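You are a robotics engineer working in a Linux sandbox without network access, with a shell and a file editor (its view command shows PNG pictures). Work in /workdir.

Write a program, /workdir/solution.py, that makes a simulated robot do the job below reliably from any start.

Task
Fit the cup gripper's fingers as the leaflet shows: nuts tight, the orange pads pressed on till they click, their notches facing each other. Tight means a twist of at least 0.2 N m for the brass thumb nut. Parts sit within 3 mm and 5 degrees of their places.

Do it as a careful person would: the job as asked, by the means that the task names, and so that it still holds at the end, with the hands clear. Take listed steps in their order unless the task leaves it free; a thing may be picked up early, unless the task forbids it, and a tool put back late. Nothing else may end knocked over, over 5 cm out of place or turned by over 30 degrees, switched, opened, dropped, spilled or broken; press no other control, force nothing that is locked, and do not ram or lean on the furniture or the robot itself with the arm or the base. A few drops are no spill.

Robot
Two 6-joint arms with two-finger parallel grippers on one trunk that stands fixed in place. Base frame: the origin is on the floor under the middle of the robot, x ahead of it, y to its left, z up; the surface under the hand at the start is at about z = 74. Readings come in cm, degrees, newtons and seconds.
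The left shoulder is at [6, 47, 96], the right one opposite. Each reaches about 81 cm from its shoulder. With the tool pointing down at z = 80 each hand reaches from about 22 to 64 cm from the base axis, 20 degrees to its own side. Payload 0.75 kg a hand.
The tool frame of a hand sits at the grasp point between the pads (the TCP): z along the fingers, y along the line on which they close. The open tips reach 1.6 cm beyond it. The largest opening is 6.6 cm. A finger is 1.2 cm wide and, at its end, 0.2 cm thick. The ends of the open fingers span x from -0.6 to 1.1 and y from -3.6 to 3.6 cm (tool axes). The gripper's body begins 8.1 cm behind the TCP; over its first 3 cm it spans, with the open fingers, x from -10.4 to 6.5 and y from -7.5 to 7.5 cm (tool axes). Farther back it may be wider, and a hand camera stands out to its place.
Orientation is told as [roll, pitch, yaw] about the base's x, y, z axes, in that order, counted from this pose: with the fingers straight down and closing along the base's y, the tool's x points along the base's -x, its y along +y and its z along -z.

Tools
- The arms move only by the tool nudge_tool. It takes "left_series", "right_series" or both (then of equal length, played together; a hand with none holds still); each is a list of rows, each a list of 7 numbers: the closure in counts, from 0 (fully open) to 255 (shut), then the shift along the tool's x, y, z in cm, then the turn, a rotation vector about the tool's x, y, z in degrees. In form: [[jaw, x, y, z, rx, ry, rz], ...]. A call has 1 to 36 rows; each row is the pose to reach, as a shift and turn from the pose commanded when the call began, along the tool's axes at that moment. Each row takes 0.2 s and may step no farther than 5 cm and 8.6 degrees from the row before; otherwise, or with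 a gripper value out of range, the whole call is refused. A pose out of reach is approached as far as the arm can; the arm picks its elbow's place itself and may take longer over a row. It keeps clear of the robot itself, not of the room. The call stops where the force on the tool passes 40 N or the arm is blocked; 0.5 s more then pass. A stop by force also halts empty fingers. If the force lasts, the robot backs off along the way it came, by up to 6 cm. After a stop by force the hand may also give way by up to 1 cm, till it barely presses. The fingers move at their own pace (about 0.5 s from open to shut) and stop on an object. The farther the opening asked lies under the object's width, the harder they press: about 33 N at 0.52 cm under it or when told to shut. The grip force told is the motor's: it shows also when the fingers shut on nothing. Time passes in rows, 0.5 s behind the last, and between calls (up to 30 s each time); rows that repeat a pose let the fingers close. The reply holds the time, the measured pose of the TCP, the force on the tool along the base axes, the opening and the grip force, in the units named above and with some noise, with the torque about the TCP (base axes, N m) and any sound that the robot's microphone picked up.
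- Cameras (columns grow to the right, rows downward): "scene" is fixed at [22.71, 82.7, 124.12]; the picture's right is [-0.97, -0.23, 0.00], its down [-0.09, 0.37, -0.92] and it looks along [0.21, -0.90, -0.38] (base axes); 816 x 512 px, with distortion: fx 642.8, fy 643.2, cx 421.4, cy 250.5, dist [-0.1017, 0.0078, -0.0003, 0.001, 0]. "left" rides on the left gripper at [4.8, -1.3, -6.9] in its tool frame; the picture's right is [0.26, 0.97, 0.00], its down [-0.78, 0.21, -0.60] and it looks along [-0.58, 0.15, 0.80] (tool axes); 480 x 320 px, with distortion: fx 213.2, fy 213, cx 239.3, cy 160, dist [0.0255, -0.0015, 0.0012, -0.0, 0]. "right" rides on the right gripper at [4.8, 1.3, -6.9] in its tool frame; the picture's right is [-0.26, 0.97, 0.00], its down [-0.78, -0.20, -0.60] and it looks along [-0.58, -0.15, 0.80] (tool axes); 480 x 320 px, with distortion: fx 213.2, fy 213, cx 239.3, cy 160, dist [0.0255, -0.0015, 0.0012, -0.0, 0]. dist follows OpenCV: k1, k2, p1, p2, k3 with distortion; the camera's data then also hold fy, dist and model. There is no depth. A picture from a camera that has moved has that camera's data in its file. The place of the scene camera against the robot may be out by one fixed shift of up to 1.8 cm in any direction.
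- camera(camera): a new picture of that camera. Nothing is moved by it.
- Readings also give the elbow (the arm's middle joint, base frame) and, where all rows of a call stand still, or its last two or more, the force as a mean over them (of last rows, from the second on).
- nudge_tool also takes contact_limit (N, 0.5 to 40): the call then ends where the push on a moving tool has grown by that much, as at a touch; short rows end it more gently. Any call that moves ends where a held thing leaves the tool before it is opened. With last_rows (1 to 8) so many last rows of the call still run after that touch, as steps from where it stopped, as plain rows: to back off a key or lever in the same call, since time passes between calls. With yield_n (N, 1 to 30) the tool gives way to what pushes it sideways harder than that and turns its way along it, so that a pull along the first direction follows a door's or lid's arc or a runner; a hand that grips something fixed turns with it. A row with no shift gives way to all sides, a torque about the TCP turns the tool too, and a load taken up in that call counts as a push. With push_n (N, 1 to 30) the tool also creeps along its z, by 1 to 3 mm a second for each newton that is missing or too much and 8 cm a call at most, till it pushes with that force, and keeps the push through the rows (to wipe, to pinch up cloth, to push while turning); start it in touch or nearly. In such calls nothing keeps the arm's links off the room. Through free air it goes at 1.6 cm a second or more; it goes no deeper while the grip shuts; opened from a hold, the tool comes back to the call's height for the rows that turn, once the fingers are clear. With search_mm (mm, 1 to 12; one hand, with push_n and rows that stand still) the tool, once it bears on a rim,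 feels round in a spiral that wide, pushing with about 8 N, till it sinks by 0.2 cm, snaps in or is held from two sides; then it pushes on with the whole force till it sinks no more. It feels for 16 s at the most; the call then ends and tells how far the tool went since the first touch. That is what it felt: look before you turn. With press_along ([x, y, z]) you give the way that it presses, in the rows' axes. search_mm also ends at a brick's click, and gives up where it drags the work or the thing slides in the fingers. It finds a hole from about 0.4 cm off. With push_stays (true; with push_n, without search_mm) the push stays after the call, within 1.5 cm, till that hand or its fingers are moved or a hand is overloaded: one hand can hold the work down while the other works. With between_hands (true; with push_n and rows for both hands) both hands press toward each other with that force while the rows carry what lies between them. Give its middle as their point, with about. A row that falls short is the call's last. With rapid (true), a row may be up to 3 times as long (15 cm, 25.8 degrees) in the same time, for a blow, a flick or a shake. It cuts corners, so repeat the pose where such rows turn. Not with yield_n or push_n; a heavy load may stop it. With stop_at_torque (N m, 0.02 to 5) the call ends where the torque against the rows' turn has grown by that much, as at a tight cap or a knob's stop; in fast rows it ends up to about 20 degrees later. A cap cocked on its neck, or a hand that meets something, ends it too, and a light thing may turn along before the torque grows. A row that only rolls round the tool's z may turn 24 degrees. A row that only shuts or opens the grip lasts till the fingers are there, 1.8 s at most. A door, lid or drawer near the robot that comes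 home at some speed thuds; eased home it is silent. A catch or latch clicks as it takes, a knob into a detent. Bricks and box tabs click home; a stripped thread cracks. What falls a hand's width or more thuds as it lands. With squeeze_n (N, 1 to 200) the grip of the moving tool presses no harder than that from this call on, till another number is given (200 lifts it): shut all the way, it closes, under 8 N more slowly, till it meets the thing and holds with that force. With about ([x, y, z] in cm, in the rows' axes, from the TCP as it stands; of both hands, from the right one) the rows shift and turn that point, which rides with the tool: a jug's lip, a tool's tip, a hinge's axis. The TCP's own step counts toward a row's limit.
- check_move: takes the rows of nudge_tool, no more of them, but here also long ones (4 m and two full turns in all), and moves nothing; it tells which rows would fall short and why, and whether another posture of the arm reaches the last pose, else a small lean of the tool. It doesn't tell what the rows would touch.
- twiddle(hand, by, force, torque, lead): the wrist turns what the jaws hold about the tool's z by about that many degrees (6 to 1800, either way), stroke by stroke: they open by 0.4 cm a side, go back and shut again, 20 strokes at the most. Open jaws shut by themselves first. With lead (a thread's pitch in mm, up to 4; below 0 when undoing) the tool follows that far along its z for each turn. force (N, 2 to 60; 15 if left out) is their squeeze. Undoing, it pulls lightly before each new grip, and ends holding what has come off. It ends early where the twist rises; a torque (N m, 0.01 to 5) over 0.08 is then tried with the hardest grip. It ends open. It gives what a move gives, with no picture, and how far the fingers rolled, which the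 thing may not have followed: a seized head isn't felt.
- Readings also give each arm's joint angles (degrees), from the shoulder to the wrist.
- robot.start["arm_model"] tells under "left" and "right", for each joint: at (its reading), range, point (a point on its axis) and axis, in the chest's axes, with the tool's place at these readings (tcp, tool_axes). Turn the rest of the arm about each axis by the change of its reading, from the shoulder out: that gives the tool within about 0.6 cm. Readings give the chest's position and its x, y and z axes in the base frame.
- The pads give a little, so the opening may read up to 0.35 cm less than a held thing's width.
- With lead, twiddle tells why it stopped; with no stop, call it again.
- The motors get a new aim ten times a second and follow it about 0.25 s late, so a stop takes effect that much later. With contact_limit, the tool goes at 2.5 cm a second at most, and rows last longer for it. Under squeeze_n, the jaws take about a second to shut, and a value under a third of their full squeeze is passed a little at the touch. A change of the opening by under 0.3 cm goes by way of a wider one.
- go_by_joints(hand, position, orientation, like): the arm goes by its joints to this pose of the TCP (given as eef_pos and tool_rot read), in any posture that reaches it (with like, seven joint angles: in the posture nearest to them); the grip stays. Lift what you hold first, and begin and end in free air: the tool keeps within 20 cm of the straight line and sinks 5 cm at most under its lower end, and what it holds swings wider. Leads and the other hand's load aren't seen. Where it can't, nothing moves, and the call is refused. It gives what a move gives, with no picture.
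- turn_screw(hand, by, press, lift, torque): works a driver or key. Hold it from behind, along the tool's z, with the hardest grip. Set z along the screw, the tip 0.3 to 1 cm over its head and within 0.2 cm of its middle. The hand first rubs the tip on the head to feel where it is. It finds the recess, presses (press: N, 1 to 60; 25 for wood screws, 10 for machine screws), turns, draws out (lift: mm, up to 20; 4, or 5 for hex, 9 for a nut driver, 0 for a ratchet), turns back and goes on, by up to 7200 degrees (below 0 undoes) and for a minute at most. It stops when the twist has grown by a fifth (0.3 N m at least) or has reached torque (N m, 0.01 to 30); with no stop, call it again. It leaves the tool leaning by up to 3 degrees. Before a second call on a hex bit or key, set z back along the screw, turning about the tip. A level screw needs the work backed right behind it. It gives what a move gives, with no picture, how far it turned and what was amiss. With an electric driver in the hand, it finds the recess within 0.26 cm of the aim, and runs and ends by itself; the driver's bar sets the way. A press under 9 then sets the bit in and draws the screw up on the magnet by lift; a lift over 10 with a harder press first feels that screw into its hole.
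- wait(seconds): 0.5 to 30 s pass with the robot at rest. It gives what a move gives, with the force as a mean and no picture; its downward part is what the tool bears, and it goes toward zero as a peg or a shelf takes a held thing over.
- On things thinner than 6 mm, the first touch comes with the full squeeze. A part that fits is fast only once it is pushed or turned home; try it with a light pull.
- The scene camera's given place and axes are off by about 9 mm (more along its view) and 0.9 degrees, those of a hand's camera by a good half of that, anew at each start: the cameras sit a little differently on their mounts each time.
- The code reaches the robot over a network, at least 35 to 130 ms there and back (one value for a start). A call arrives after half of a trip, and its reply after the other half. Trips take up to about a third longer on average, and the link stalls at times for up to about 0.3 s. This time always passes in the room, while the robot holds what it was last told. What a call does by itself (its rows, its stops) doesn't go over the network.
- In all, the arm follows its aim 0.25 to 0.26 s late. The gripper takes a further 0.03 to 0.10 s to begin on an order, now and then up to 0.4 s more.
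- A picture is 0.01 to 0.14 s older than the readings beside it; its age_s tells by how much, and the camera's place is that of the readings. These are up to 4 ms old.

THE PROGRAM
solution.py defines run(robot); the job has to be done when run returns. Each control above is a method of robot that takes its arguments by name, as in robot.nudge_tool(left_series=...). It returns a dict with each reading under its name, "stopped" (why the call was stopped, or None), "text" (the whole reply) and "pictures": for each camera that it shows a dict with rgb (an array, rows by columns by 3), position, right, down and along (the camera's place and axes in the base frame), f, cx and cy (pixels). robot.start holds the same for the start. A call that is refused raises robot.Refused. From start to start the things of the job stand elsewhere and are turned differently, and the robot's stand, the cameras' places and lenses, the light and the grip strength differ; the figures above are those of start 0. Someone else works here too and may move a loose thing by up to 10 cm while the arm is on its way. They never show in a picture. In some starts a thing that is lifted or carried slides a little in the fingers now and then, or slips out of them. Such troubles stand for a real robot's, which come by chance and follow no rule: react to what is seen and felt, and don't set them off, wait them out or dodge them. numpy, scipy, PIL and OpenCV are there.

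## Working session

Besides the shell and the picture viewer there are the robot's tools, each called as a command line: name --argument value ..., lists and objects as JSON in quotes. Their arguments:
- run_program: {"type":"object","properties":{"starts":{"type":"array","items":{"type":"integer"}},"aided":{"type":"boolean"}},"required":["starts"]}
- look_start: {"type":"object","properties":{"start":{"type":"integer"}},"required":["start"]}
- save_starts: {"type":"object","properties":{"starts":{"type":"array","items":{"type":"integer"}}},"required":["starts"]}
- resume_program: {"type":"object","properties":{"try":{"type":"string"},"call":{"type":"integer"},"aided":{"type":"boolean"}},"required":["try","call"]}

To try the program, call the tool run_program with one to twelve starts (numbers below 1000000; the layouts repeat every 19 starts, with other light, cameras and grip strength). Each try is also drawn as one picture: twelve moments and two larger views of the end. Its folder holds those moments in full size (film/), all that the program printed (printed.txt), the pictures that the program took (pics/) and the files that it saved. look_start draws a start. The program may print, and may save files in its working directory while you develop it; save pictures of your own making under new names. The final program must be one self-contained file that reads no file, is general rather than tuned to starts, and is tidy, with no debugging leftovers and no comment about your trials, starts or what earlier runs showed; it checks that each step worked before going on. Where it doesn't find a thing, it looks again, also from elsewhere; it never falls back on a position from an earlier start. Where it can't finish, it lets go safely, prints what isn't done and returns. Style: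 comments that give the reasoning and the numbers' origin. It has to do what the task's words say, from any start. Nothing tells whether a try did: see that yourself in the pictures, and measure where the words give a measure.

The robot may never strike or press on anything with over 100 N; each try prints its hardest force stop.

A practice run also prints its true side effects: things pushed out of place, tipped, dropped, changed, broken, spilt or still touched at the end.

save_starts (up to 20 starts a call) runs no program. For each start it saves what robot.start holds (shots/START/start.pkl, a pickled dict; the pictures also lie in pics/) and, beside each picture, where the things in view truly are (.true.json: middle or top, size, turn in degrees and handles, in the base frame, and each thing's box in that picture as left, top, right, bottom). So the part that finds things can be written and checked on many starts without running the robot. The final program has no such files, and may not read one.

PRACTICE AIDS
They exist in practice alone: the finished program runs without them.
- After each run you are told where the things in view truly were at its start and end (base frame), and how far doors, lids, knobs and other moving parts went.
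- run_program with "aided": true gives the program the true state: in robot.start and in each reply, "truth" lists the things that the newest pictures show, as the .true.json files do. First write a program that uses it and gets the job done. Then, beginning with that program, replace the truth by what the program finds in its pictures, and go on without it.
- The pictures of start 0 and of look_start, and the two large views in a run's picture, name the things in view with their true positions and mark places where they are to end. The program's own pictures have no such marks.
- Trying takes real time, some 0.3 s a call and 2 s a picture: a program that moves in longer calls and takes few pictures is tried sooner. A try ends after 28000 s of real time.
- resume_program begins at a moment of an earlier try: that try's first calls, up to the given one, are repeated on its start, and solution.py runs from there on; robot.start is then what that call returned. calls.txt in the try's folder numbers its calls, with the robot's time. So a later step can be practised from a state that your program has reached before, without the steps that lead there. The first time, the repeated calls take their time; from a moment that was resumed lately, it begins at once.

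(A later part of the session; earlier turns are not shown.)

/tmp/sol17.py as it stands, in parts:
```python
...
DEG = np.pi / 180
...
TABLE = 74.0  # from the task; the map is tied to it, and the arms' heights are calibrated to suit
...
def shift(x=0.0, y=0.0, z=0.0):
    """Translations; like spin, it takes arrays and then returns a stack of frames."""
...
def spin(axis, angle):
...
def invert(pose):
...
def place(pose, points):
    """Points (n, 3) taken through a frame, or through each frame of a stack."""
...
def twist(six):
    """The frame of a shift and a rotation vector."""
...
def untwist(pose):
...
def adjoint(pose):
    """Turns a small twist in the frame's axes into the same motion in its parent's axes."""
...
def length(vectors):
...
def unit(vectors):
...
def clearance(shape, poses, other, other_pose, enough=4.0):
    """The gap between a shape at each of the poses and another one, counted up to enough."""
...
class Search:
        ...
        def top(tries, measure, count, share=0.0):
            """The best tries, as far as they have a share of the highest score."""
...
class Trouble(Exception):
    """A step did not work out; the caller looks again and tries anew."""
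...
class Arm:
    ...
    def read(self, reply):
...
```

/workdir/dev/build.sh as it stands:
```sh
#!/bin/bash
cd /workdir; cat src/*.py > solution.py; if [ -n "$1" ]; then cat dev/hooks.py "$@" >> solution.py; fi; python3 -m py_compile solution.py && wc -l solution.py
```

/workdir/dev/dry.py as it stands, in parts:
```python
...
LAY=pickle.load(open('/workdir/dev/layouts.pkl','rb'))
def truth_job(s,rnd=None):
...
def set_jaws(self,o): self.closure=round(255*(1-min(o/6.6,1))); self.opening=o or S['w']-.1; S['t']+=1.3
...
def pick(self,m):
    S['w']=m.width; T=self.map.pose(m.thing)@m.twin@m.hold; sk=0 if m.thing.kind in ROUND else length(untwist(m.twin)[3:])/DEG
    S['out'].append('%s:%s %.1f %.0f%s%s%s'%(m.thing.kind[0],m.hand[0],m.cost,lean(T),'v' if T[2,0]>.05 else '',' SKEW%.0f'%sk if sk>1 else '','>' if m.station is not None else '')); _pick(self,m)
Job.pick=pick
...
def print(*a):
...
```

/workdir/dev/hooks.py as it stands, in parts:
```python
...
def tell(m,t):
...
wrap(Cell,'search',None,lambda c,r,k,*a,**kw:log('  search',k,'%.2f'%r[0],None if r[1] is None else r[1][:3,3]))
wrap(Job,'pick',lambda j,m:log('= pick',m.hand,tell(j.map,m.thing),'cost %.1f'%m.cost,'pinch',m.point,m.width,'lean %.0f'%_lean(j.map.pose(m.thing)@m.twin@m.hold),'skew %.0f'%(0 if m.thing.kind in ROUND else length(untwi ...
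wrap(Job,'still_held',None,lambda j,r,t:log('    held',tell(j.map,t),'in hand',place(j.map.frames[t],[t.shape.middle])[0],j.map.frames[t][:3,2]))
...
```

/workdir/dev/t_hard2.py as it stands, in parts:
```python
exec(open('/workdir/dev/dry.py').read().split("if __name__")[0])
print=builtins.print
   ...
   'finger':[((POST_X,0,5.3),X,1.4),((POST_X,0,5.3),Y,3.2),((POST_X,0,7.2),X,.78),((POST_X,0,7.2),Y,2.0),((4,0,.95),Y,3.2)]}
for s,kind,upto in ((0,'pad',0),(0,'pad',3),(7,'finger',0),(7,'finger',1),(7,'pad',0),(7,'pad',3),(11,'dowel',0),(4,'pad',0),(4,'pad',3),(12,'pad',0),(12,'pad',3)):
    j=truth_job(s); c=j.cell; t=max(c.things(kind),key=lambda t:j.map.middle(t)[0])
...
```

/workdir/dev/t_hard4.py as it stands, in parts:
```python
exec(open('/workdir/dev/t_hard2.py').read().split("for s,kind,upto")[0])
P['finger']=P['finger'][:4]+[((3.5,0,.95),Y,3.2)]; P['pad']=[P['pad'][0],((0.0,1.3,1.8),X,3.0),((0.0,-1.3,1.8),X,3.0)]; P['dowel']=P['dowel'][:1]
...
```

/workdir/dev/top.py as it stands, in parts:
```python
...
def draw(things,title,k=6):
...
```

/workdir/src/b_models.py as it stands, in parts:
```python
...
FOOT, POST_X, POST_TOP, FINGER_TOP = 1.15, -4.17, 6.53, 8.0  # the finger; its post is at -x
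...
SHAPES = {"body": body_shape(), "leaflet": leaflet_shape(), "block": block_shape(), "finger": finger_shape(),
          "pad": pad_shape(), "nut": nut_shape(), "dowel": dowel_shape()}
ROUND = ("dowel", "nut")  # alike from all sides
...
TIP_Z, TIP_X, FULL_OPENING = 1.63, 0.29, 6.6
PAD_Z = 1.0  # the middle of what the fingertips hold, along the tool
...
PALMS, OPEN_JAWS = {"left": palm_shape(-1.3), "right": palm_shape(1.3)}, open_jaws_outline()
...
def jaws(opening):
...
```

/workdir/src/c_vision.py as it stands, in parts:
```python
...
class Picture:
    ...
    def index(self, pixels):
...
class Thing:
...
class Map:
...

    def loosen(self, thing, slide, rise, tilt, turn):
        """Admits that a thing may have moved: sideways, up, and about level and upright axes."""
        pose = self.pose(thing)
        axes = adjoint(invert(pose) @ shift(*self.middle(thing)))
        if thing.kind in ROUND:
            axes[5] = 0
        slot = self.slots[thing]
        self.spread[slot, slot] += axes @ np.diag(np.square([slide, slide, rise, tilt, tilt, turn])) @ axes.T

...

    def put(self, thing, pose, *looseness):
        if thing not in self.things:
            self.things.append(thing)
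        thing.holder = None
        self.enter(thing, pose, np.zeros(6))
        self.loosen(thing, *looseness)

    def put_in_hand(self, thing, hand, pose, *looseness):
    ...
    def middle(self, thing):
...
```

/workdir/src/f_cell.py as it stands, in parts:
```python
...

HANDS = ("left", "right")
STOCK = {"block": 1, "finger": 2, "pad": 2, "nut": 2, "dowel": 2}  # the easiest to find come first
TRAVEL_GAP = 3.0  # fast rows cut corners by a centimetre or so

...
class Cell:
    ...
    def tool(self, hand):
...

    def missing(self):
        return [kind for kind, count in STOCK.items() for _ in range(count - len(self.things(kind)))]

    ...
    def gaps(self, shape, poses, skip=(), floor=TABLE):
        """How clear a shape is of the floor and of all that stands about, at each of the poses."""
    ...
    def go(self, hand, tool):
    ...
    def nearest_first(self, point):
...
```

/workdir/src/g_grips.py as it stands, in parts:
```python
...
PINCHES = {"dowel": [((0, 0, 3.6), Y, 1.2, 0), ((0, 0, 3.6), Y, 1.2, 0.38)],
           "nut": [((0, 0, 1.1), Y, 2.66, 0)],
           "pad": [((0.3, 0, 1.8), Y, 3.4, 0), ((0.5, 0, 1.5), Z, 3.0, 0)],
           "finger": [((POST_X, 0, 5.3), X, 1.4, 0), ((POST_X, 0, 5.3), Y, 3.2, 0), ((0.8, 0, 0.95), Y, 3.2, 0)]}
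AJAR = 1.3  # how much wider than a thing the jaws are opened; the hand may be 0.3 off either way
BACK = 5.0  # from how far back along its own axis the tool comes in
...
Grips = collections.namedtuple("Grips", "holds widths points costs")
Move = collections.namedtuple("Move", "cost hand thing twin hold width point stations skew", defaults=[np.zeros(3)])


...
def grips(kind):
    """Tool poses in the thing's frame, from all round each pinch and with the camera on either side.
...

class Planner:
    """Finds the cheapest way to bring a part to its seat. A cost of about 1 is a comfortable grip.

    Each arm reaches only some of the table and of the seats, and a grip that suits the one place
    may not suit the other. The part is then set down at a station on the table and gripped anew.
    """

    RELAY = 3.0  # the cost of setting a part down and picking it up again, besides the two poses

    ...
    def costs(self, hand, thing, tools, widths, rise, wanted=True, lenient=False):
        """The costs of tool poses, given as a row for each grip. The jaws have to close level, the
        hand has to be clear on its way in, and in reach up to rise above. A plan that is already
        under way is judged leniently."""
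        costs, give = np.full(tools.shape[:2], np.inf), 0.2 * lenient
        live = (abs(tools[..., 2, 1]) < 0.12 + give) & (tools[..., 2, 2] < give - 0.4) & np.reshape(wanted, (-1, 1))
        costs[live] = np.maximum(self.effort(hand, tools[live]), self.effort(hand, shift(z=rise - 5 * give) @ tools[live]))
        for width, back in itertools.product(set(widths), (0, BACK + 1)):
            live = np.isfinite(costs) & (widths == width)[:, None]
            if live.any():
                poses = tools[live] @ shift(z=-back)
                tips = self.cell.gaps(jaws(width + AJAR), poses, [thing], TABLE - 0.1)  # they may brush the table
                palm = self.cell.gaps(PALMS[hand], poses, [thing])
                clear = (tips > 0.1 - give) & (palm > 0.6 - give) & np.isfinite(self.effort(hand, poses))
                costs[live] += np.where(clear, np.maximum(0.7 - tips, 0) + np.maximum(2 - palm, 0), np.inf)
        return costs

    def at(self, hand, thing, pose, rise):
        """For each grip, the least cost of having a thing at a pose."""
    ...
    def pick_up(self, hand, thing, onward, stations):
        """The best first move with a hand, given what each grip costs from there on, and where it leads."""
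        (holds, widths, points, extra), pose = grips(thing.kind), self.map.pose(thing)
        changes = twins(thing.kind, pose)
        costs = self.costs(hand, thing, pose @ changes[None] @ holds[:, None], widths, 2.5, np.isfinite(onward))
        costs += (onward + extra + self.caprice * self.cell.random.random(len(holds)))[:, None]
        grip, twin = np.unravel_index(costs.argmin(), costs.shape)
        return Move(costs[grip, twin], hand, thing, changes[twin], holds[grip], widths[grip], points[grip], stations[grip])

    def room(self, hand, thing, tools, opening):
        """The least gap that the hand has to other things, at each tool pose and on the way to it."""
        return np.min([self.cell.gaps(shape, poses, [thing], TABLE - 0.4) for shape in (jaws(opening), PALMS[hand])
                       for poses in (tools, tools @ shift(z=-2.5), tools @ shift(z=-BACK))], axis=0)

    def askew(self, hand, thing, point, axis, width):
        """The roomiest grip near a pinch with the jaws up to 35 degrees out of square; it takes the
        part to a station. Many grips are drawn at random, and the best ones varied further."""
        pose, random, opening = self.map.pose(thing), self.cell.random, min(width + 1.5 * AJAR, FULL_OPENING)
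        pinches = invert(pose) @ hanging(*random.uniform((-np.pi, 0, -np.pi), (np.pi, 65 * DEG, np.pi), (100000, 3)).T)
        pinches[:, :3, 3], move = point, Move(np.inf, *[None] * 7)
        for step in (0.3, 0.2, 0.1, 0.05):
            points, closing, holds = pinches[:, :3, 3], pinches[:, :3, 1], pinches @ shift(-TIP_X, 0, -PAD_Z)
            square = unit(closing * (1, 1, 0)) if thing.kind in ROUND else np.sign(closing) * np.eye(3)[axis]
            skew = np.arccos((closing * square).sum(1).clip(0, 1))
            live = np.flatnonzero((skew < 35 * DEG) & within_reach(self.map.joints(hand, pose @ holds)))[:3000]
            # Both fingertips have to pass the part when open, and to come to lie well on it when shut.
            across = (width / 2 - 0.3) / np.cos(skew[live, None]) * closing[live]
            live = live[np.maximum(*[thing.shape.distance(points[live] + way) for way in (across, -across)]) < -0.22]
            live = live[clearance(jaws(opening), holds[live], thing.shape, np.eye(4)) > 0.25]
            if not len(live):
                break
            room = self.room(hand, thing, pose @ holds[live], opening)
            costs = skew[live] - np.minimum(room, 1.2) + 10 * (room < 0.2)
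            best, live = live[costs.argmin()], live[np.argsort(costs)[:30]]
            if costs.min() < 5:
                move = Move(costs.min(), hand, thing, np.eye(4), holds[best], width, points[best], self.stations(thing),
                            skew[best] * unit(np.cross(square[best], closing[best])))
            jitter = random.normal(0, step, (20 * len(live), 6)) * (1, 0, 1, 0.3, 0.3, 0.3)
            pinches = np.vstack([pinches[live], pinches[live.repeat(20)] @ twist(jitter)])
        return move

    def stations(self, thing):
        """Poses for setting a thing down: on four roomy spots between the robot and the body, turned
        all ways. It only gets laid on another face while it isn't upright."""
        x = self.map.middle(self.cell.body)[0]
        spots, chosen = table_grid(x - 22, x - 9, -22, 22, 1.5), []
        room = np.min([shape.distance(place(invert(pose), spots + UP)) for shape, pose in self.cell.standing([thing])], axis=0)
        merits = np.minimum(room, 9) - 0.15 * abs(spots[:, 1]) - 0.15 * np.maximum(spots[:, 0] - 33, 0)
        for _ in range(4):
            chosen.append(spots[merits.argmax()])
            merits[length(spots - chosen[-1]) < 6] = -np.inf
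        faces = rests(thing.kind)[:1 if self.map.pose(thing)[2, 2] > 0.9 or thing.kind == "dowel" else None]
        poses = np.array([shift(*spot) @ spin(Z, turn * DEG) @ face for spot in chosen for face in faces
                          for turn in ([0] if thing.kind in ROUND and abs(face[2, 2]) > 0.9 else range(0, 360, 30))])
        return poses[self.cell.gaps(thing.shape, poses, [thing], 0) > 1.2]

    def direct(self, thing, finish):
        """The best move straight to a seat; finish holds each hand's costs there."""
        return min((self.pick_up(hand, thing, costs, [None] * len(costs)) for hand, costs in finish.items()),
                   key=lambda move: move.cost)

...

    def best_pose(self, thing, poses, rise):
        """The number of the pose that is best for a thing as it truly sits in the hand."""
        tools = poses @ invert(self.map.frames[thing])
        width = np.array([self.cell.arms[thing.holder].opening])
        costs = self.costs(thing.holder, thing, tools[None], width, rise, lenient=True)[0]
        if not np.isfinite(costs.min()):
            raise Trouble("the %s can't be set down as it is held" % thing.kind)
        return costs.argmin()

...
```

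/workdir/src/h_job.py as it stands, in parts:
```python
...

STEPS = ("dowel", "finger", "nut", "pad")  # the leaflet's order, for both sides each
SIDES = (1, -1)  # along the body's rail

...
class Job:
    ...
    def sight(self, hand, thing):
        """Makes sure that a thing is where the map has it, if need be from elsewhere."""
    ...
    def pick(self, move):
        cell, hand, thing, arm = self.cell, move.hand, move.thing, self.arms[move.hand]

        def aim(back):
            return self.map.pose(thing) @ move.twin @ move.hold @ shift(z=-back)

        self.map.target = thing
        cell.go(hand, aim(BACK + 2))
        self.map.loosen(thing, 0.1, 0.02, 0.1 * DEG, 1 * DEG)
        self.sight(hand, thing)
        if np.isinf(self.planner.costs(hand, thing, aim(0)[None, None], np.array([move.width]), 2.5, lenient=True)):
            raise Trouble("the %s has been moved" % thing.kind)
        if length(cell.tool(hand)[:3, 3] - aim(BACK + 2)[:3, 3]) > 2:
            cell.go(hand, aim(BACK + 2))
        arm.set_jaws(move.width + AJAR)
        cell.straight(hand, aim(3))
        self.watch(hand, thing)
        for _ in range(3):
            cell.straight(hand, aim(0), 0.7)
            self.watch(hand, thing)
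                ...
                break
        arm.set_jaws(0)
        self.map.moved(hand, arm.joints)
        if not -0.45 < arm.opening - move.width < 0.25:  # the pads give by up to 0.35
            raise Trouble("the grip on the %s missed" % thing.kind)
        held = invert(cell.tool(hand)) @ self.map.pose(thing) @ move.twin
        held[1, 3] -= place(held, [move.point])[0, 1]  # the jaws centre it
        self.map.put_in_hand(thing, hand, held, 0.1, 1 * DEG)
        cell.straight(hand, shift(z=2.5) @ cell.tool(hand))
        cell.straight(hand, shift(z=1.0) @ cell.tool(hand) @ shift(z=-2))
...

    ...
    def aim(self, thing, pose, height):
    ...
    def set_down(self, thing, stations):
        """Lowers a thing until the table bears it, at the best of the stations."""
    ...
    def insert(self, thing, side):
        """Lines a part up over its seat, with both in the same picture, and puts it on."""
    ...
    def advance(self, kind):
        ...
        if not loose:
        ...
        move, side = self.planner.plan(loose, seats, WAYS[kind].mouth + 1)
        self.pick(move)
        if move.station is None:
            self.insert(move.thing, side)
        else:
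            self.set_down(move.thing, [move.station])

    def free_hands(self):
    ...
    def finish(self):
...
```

```bash
cd /workdir; python3 - <<'E'
def sub(f,a,b,n=1):
    s=open(f).read(); assert s.count(a)>=1,(f,a); open(f,'w').write(s.replace(a,b) if n==0 else s.replace(a,b,n))
G='src/g_grips.py'
sub(G,'''        return np.min([self.cell.gaps(shape, poses, [thing], TABLE - 0.4) for shape in (jaws(opening), PALMS[hand])
                       for poses in (tools, tools @ shift(z=-2.5), tools @ shift(z=-BACK))], axis=0)
''','''        return np.min([self.cell.gaps(shape, tools @ shift(z=-back), [thing], floor) for back in (0, 2.5, BACK)
                       for shape, floor in ((jaws(opening), TABLE - 0.4), (PALMS[hand], TABLE))], axis=0)
''')
sub(G,'''        """The roomiest grip near a pinch with the jaws up to 35 degrees out of square; it takes the
        part to a station. Many grips are drawn at random, and the best ones varied further."""
        pose, random, opening = self.map.pose(thing), self.cell.random, min(width + 1.5 * AJAR, FULL_OPENING)
''','''        """The roomiest grip near a pinch with the jaws up to 35 degrees out of square. Many are drawn
        at random, and the best ones varied further."""
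        pose, random, opening = self.map.pose(thing), self.cell.random, width + 1.5 * AJAR
''')
sub(G,"move = point, Move(np.inf, *[None] * 7)","move = point, NO_MOVE")
sub(G,'''                move = Move(costs.min(), hand, thing, np.eye(4), holds[best], width, points[best], self.stations(thing),
                            skew[best] * unit(np.cross(square[best], closing[best])))
''','''                squaring = skew[best] * unit(np.cross(square[best], closing[best]))
                move = Move(costs.min(), hand, thing, np.eye(4), holds[best], width, opening, points[best], None, squaring)
''')
sub(G,'''Move = collections.namedtuple("Move", "cost hand thing twin hold width point stations skew", defaults=[np.zeros(3)])
''','''Move = collections.namedtuple("Move", "cost hand thing twin hold width opening point stations squaring")
NO_MOVE = Move(np.inf, *[None] * 9)
''')
sub(G,'''        return Move(costs[grip, twin], hand, thing, changes[twin], holds[grip], widths[grip], points[grip], stations[grip])
''','''        return Move(costs[grip, twin], hand, thing, changes[twin], holds[grip], widths[grip], widths[grip] + AJAR,
                    points[grip], stations[grip], np.zeros(3))
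''')
sub(G,'''AJAR = 1.3''','''# Pinches that will do for getting a part out of a corner: a finger's tang and toe, a pad's cheeks.
SPARE_PINCHES = {"finger": [((POST_X, 0, 7.3), X, 0.78), ((POST_X, 0, 7.3), Y, 2.0), ((4.0, 0, 0.8), Y, 3.2)],
                 "pad": [((0, 1.45, 1.8), X, 3.0), ((0, -1.45, 1.8), X, 3.0)]}
AJAR = 1.3''')
s=open(G).read(); a=s.index('    def direct('); b=s.index('    def best_pose(')
s=s[:a]+'''    def direct(self, thing, finish, stations=None):
        """The best move straight to a seat, or to the stations; finish holds each hand's costs there."""
        return cheapest(self.pick_up(hand, thing, costs, [stations] * len(costs)) for hand, costs in finish.items())

    def roundabout(self, thing, finish):
        """The first move of the best way by up to three stations, found backwards from the seat."""
        stations = self.stations(thing)
        there = {hand: np.array([self.at(hand, thing, pose, 2.5) for pose in stations]) for hand in HANDS}
        onward = dict(finish)
        leads = {hand: np.full(len(finish[hand]), -1) for hand in HANDS}
        for _ in range(3):
            values = self.RELAY + np.min([(there[hand] + onward[hand]).min(1) for hand in HANDS], axis=0)
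            for hand in HANDS:
                via = there[hand] + values[:, None]
                leads[hand] = np.where(via.min(0) < onward[hand], via.argmin(0), leads[hand])
                onward[hand] = np.minimum(via.min(0), onward[hand])
        return cheapest(self.pick_up(hand, thing, onward[hand], [stations[[i]] if i >= 0 else None for i in leads[hand]])
                        for hand in HANDS)

    def cornered(self, thing):
        return np.isinf(self.direct(thing, dict.fromkeys(HANDS, np.zeros(len(grips(thing.kind).holds)))).cost)

    def fetch(self, thing):
        """The best move that merely gets a part out to a station, with a square grip if there is one."""
        stations = self.stations(thing)
        if not self.cornered(thing):
            there = {hand: np.min([self.at(hand, thing, pose, 2.5) for pose in stations], axis=0) for hand in HANDS}
            if np.isfinite((move := self.direct(thing, there, stations)).cost):
                return move
        pinches = [pinch[:3] for pinch in PINCHES[thing.kind] if not pinch[3]] + SPARE_PINCHES.get(thing.kind, [])
        return cheapest(self.askew(hand, thing, *pinch) for hand in HANDS for pinch in pinches)._replace(stations=stations)

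    def moves(self, things, seats, rise):
        """Yields moves and the sides that they are for, the best first. Cornered parts are fetched while
        there is most room. The parts are shared out between the free seats so as to need fewest
        relays, and the harder seat is served first. In the last resort, parts in the way are cleared."""
        yield from ((self.fetch(thing), None) for thing in things if self.cornered(thing))
        finishes = {(thing, side): {hand: self.at(hand, thing, seat, rise) for hand in HANDS}
                    for thing in things for side, seat in seats.items()}
        moves = {pair: self.direct(pair[0], finish) for pair, finish in finishes.items()}
        sides = sorted(seats, key=lambda side: -min(costs.min() for costs in finishes[things[0], side].values()))
        order = min(itertools.permutations(things), key=lambda order: sum(
            min(moves[pair].cost, 3 * self.RELAY) for pair in zip(order, sides)))
        for pair in itertools.product(order, sides):
            easy = moves[pair].cost < min(costs.min() for costs in finishes[pair].values()) + self.RELAY + 2
            yield moves[pair] if easy else self.roundabout(pair[0], finishes[pair]), pair[1]
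        yield from ((self.fetch(thing), None) for thing in things if not self.cornered(thing))
        for _, other in sorted(((length(self.map.middle(other) - self.map.middle(things[0])), other) for other in
                                self.cell.loose() if other not in things), key=lambda pair: pair[0])[:2]:
            yield self.fetch(other), None

    def plan(self, things, seats, rise):
        for move, side in self.moves(things, seats, rise):
            if np.isfinite(move.cost):
                return move, side
        raise Trouble("no %s can be brought to its place" % things[0].kind)

'''+s[b:]
s=s.replace('''class Planner:''','''def cheapest(moves):
    return min(moves, key=lambda move: move.cost)


class Planner:''')
s=s.replace('''        return poses[self.cell.gaps(thing.shape, poses, [thing], 0) > 1.2]
''','''        gaps = self.cell.gaps(thing.shape, poses, [thing], 0)
        return poses[gaps >= min(1.2, gaps.max())]
''')
s=s.replace('''        live = (abs(tools[..., 2, 1]) < 0.12 + give) & (tools''','''        live = ((abs(tools[..., 2, 1]) < 0.12) | lenient) & (tools''')
open(G,'w').write(s)
sub('src/f_cell.py','''    def missing(self):''','''    def loose(self):
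        return [thing for thing in self.map.things if thing.kind in STEPS and not thing.side]

    def missing(self):''')
sub('src/f_cell.py','''HANDS = ("left", "right")
''','''HANDS = ("left", "right")
STEPS = ("dowel", "finger", "nut", "pad")  # the leaflet's order, for both sides each
''')
J='src/h_job.py'
sub(J,'''STEPS = ("dowel", "finger", "nut", "pad")  # the leaflet's order, for both sides each
''','')
sub(J,'''        self.map.target = thing
        cell.go(hand, aim(BACK + 2))
        self.map.loosen(thing, 0.1, 0.02, 0.1 * DEG, 1 * DEG)
        self.sight(hand, thing)
        if np.isinf(self.planner.costs(hand, thing, aim(0)[None, None], np.array([move.width]), 2.5, lenient=True)):
            raise Trouble("the %s has been moved" % thing.kind)
        if length(cell.tool(hand)[:3, 3] - aim(BACK + 2)[:3, 3]) > 2:
            cell.go(hand, aim(BACK + 2))
        arm.set_jaws(move.width + AJAR)
''','''        def room():
            return self.planner.room(hand, thing, aim(0)[None], move.opening)[0]

        self.map.target, planned = thing, room()
        if arm.opening < move.opening or planned < 1.5:
            arm.set_jaws(move.opening)
        cell.go(hand, aim(BACK))
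        self.map.loosen(thing, 0.1, 0.02, 0.1 * DEG, 1 * DEG)
        self.sight(hand, thing)
        if room() < min(planned - 0.3, 0.4):
            raise Trouble("the %s has been moved" % thing.kind)
        if length(cell.tool(hand)[:3, 3] - aim(BACK)[:3, 3]) > 2:
            cell.go(hand, aim(BACK))
        if abs(arm.opening - move.opening) > 0.2:
            arm.set_jaws(move.opening)
''')
sub(J,'''        if not -0.45 < arm.opening - move.width < 0.25:  # the pads give by up to 0.35
            raise Trouble("the grip on the %s missed" % thing.kind)
        held = invert(cell.tool(hand)) @ self.map.pose(thing) @ move.twin
        held[1, 3] -= place(held, [move.point])[0, 1]  # the jaws centre it
        self.map.put_in_hand(thing, hand, held, 0.1, 1 * DEG)
''','''        skew, pivot = length(move.squaring), shift(*move.point)
        if not -0.45 < arm.opening - move.width < 0.25 + 2.5 * skew:  # the pads give by up to 0.35
            raise Trouble("the grip on the %s missed" % thing.kind)
        # The jaws centre the part, and square it up by some share that the next picture will tell.
        half = np.r_[0, 0, 0, move.squaring / 2]
        held = invert(cell.tool(hand)) @ self.map.pose(thing) @ move.twin @ pivot @ twist(half) @ invert(pivot)
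        held[1, 3] -= place(held, [move.point])[0, 1]
        self.map.put_in_hand(thing, hand, held, 0.1 + skew / 2, 1 * DEG + skew / 4)
        self.map.admit(thing, adjoint(pivot), [0, 0, 0, 1, 1, 1], np.outer(half, half))
''')
sub(J,'''        self.pick(move)
        if move.station is None:
            self.insert(move.thing, side)
        else:
            self.set_down(move.thing, [move.station])
''','''        self.pick(move)
        if move.stations is None:
            self.insert(move.thing, side)
        else:
            self.set_down(move.thing, move.stations)
''')
sub(J,'''        self.map.admit(thing, adjoint(pivot), [0, 0, 0, 1, 1, 1], np.outer(half, half))
''','''        self.map.admit(thing, pivot, np.outer(half, half))
''')
V='src/c_vision.py'
s=open(V).read(); a=s.index('    def loosen(self'); b=s.index('    def put(self')
s=s[:a]+'''    def admit(self, thing, frame, spread):
        """Adds to a thing's spread that of a twist in a frame on it. A round thing's own turn is left out."""
        axes, slot = adjoint(frame), self.slots[thing]
        if thing.kind in ROUND:
            axes[5] = 0
        self.spread[slot, slot] += axes @ spread @ axes.T

    def loosen(self, thing, slide, rise, tilt, turn):
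        """Admits that a thing may have moved: sideways, up, and about level and upright axes."""
        self.admit(thing, invert(self.pose(thing)) @ shift(*self.middle(thing)),
                   np.diag(np.square([slide, slide, rise, tilt, tilt, turn])))

    def loosen_held(self, thing, slide, swing):
        """Admits that a thing may have slid between the fingertips, or swung about the pinch."""
        self.admit(thing, invert(self.frames[thing]) @ shift(TIP_X, 0, PAD_Z),
                   np.diag(np.square([slide, slide / 3, slide, swing / 3, swing, swing / 3])))

'''+s[b:]
open(V,'w').write(s)
h=open('dev/hooks.py').read()
h=h.replace("""'skew %.0f'%(0 if m.thing.kind in ROUND else length(untwist(m.twin)[3:])/DEG),'station',None if m.station is None else m.station[:3,3]""","""'skew %.0f'%(length(m.squaring)/DEG),'station',None if m.stations is None else m.stations[0,:3,3]""")
open('dev/hooks.py','w').write(h)
d=open('dev/dry.py').read()
d=d.replace("sk=0 if m.thing.kind in ROUND else length(untwist(m.twin)[3:])/DEG","sk=length(m.squaring)/DEG").replace("m.station is","m.stations is")
open('dev/dry.py','w').write(d)
E
cat > /tmp/st.py <<'E'
exec(open('/workdir/dev/top.py').read().split("if __name__")[0])
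al=[]; mb=[]; mp=[]
for s,th in LAY.items():
    B=[M for k,M in th if k=='body'][0]; L=[M for k,M in th if k=='leaflet'][0]; parts=[(k,M) for k,M in th if k in STEPS]
    al+=[(k,shift(50,0,0)@shift(*-B[:2,3])@M) for k,M in parts]
    mb.append(min(np.hypot(*np.maximum(abs(place(invert(B)@M,SHAPES[k].wire)[:,:2])-(5.5,13.1),0).T).min() for k,M in parts))
    mp.append(min(clearance(SHAPES[k],M[None],SHAPES[k2],M2)[0] for (k,M),(k2,M2) in itertools.combinations(parts,2)))
    print(s,B[:2,3],(L[:2,3]-B[:2,3]).round(),round(np.degrees(np.arctan2(L[1,0],L[0,0]))),end='; ')
print(); print(np.round(mp,1))
cv2.imwrite('/tmp/m.png',np.hstack([draw(al+[('body',shift(50,0,74))],'rel'),draw([(k,M) for th in LAY.values() for k,M in th if k in STEPS],'abs')]))
E
python3 /tmp/st.py;  export OMP_NUM_THREADS=1 OPENBLAS_NUM_THREADS=1; (timeout 560 python3 dev/dry.py 0 4 12 > /tmp/d1.txt 2>&1 &  timeout 560 python3 dev/dry.py 7 11 8 > /tmp/d2.txt 2>&1; wait); cat /tmp/d1.txt /tmp/d2.txt | cut -c1-420
```

```text
0 [50.3 -2. ] [15. -1.] -3; 1 [45.3 13. ] [18.  2.] 1; 2 [45.3 -2. ] [14. -7.] 1; 3 [50.3 -2. ] [16. -9.] -6; 4 [50.3  8. ] [ 15. -12.] 7; 5 [ 55.3 -12. ] [17.  0.] 1; 6 [55.3  3. ] [11. 10.] -6; 7 [55.3  3. ] [15.  3.] -2; 8 [55.3  3. ] [14. -6.] -7; 9 [50.3 -2. ] [ 7. 12.] 1; 10 [50.3 -7. ] [  9. -12.] -2; 11 [ 50.3 -12. ] [13. -8.] -2; 12 [45.3  3. ] [17.  3.] 0; 13 [45.3 -2. ] [ 13. -10.] -5; 14 [55.3 -7. ] [12.  8.] 11; 15 [50.3 -2. ] [14. 11.] 8; 16 [55.3  3. ] [11.  4.] 6; 17 [45.3 -7. ] [15. -6.] 5; 18 [55.3  3. ] [15. -4.] 3; 
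[3.6 2.1 1.7 2.2 1.9 1.1 2.5 1.2 1.6 1.1 2.7 3.6 2.3 1.5 2.3 3.7 1.9 4.  1.6]
0 d:l 0.5 15 | d:r 2.2 30v | f:l 1.8 37v | f:r 1.0 22v | n:r 5.1 45v | [l 15 135] | n:r 0.6 7 | [r 0 300] | p:l -0.3 38v SKEW23> | p:l 1.7 37v | p:l 5.1 15> | p:r 1.3 22v sim 618 cpu 111
4 d:l 1.2 22 | d:l 0.2 0 | f:l 1.8 30v | f:r 3.8 0> | f:l 0.5 15 | n:r 1.8 22 | [r 38 120] | n:l 0.4 0 | [l 0 300] | p:r -0.5 56 SKEW29> | p:r 3.2 45v | p:l 1.2 7v sim 715 cpu 112
12 d:l 5.0 30 | d:l 0.0 0 | f:r 0.8 22v | f:l 0.4 7v | n:r 0.5 0 | [r 0 300] | n:l 0.8 8v | [l 0 300] | p:r -1.2 43> | p:r -1.2 16v> | p:l -1.2 13> | p:r 1.5 22v | p:l 0.5 7 sim 599 cpu 270
7 d:r 1.6 30v | d:l 0.9 15 | f:l -0.1 43v SKEW16> | f:l 6.0 0> | f:r 2.8 30v | f:l 1.8 30v | n:r 1.6 22 | [r 30 105] | n:l 2.3 23v | [l 23 127] | p:l -1.2 33> | p:r 8.8 52 | p:l 4.2 37 sim 828 cpu 148
11 d:r 5.5 37 | d:r 2.0 22 | f:r 0.6 15v | f:r 0.4 8 | n:r 1.9 23v | [l 38 90] | n:r 0.4 0 | [r 0 300] | p:l 4.3 0> | p:r 1.0 23 | p:r 0.3 7v sim 707 cpu 82
8 d:r 1.5 30v | d:l 1.5 22 | f:l 3.4 53v | f:l 1.4 30v | n:r 1.6 22v | [r 30 105] | n:r 5.8 15v> | n:l 1.7 15 | [l 23 127] | p:r 12.1 0> | p:r 8.3 52 | p:l 3.1 37v sim 798 cpu 50
```

View /tmp/m.png

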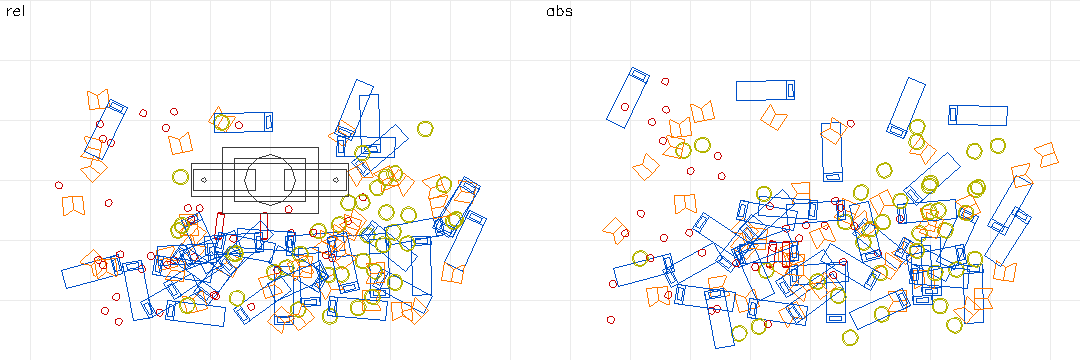

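```bash
cd /workdir; python3 - <<'E'
G='src/g_grips.py'
s=open(G).read(); a=s.index('    def fetch('); b=s.index('    def moves(')
s=s[:a]+'''    def fetch(self, thing):
        """The best move that merely gets a part out to where it is easy to grip; a square one if there is any."""
        stations, there = self.relays(thing)
        ease = np.min([costs.min(1) for costs in there.values()], axis=0)
        easy = ease <= ease.min() + 0.7
        move = self.direct(thing, {hand: costs[easy].min(0) for hand, costs in there.items()}, stations[easy])
        if np.isinf(move.cost):
            pinches = [pinch[:3] for pinch in PINCHES[thing.kind] if not pinch[3]] + SPARE_PINCHES.get(thing.kind, [])
            move = cheapest(self.askew(hand, thing, *pinch) for hand in HANDS for pinch in pinches)
        return move._replace(stations=stations[easy])

'''+s[b:]
s=s.replace('''        stations = self.stations(thing)
        there = {hand: np.array([self.at(hand, thing, pose, 2.5) for pose in stations]) for hand in HANDS}
        onward = dict(finish)
''','''        (stations, there), onward = self.relays(thing), dict(finish)
''')
s=s.replace('''    def direct(self''','''    def relays(self, thing):
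        """The stations, and for each hand what each grip costs at each of them."""
        stations = self.stations(thing)
        return stations, {hand: np.array([self.at(hand, thing, pose, 2.5) for pose in stations]) for hand in HANDS}

    def direct(self''')
open(G,'w').write(s)
E
cat > dev/t_hard5.py <<'E'
exec(open('/workdir/dev/t_hard2.py').read().split("for s,kind,upto")[0])
rnd=np.random.default_rng(int(sys.argv[1])); t0=time.time()
def grade(j,t):
    if not j.planner.cornered(t): return 'ok'
    for p in SPARE_PINCHES.get(t.kind,[])[:1]+[p[:3] for p in PINCHES[t.kind] if not p[3]]+SPARE_PINCHES.get(t.kind,[])[1:]:
        for h in j.cell.nearest_first(j.map.middle(t)):
            if np.isfinite(j.planner.askew(h,t,*p).cost): return 'askew'
    return 'NONE'
while time.time()-t0<500:
    s=rnd.integers(19); j=truth_job(s); c=j.cell; kind=STEPS[rnd.integers(4)]; B=j.map.pose(c.body)
    keep=[t for t in j.map.things if t.kind not in STEPS]; j.map.things[:]=keep
    P=shift(B[0,3]+rnd.uniform(-3,13),B[1,3]+rnd.uniform(-18,18),74)@spin(Z,rnd.uniform(0,7))
    if P[0,3]>66 or c.gaps(SHAPES[kind],(shift(z=.01)@P)[None],floor=0)[0]<1.5 or (abs(P[:2,3]-B[:2,3])<(5,14)).all(): continue
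    t=Thing(kind); j.map.put(t,P,0,0,0,0); a=grade(j,t); b=''
    if kind in('nut','pad') and a!='NONE':
        for side in SIDES: j.map.put(Thing('finger'),j.seat('finger',side),0,0,0,0)
        b=grade(j,t)
    print(kind,a,b,B[:2,3],(P[:2,3]-B[:2,3]).round(),'leaflet gap %.0f'%clearance(t.shape,P[None],SHAPES['leaflet'],j.map.pose(c.things('leaflet')[0]),20)[0],flush=True)
E
export OMP_NUM_THREADS=1 OPENBLAS_NUM_THREADS=1; (python3 dev/t_hard5.py 1 > /tmp/d1.txt 2>&1 & python3 dev/t_hard5.py 2 > /tmp/d2.txt 2>&1; wait); cat /tmp/d1.txt /tmp/d2.txt | cut -d[ -f1 | sort | uniq -c; cat /tmp/d1.txt /tmp/d2.txt | grep NONE | head -40
```

```text
      8 dowel NONE  
      3 dowel askew  
     53 dowel ok  
     15 finger ok  
      7 nut NONE  
      1 nut askew NONE 
      6 nut askew askew 
     41 nut ok ok 
      6 pad NONE  
     17 pad askew askew 
     23 pad ok ok 
nut NONE  [55.3  3. ] [9. 4.] leaflet gap 3
nut NONE  [55.3  3. ] [11.  3.] leaflet gap 2
dowel NONE  [55.3  3. ] [ 9. -7.] leaflet gap 3
nut askew NONE [ 50.3 -12. ] [ 9. 11.] leaflet gap 3
pad NONE  [55.3  3. ] [10. -4.] leaflet gap 3
dowel NONE  [55.3  3. ] [10.  4.] leaflet gap 2
dowel NONE  [55.3  3. ] [10.  4.] leaflet gap 3
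dowel NONE  [50.3 -2. ] [12.  4.] leaflet gap 1
pad NONE  [50.3 -2. ] [10. -2.] leaflet gap 2
dowel NONE  [55.3  3. ] [10. -1.] leaflet gap 2
nut NONE  [55.3  3. ] [10.  5.] leaflet gap 2
pad NONE  [50.3 -2. ] [11. -2.] leaflet gap 1
pad NONE  [ 55.3 -12. ] [10. -4.] leaflet gap 3
nut NONE  [55.3 -7. ] [ 9. -3.] leaflet gap 3
nut NONE  [45.3 13. ] [ 9. -8.] leaflet gap 6
dowel NONE  [50.3 -2. ] [12.  4.] leaflet gap 3
pad NONE  [50.3  8. ] [10. -5.] leaflet gap 1
dowel NONE  [ 55.3 -12. ] [10.  8.] leaflet gap 3
nut NONE  [55.3  3. ] [  9. -10.] leaflet gap 3
dowel NONE  [55.3  3. ] [9. 3.] leaflet gap 3
nut NONE  [55.3  3. ] [ 10. -11.] leaflet gap 3
pad NONE  [ 55.3 -12. ] [ 7. 12.] leaflet gap 6
```

```bash
cd /workdir; ls; ls src dev; wc -l src/*; cat dev/build.sh
```

```text
__pycache__
dev
pics
runs
shots
solution.py
src
start0
dev:
ba1.py
ba2.py
build.sh
carve.py
dim.json
dry.py
err1.py
fit0.py
fits2.pkl
hand1.py
hooks.py
kin0.py
kin1.py
layouts.pkl
lib.py
load.py
mk_lay.py
mock.py
mont.py
none.py
old
play1.py
play2.py
play3.py
plot.py
replay.py
scat.py
t_body.py
t_body2.py
t_chroma.py
t_dow.py
t_dow2.py
t_dow3.py
t_dump.py
t_ekf.py
t_find0.py
t_hand.py
t_hard.py
t_hard2.py
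t_hard3.py
t_hard4.py
t_hard5.py
t_leaf.py
t_nb.py
t_nut.py
t_plan.py
t_play.py
t_play2.py
t_play3.py
t_replay.py
t_search.py
t_turns.py
t_way.py
top.py
vis0.py
x5.py
x6.py
x7.py
x8.py
zoom.py

src:
a_geometry.py
b_models.py
c_vision.py
d_search.py
e_arm.py
f_cell.py
g_grips.py
h_job.py
   197 src/a_geometry.py
   191 src/b_models.py
   411 src/c_vision.py
   102 src/d_search.py
    98 src/e_arm.py
   280 src/f_cell.py
   243 src/g_grips.py
   363 src/h_job.py
  1885 total
#!/bin/bash
cd /workdir; cat src/*.py > solution.py; if [ -n "$1" ]; then cat dev/hooks.py "$@" >> solution.py; fi; python3 -m py_compile solution.py && wc -l solution.py
```

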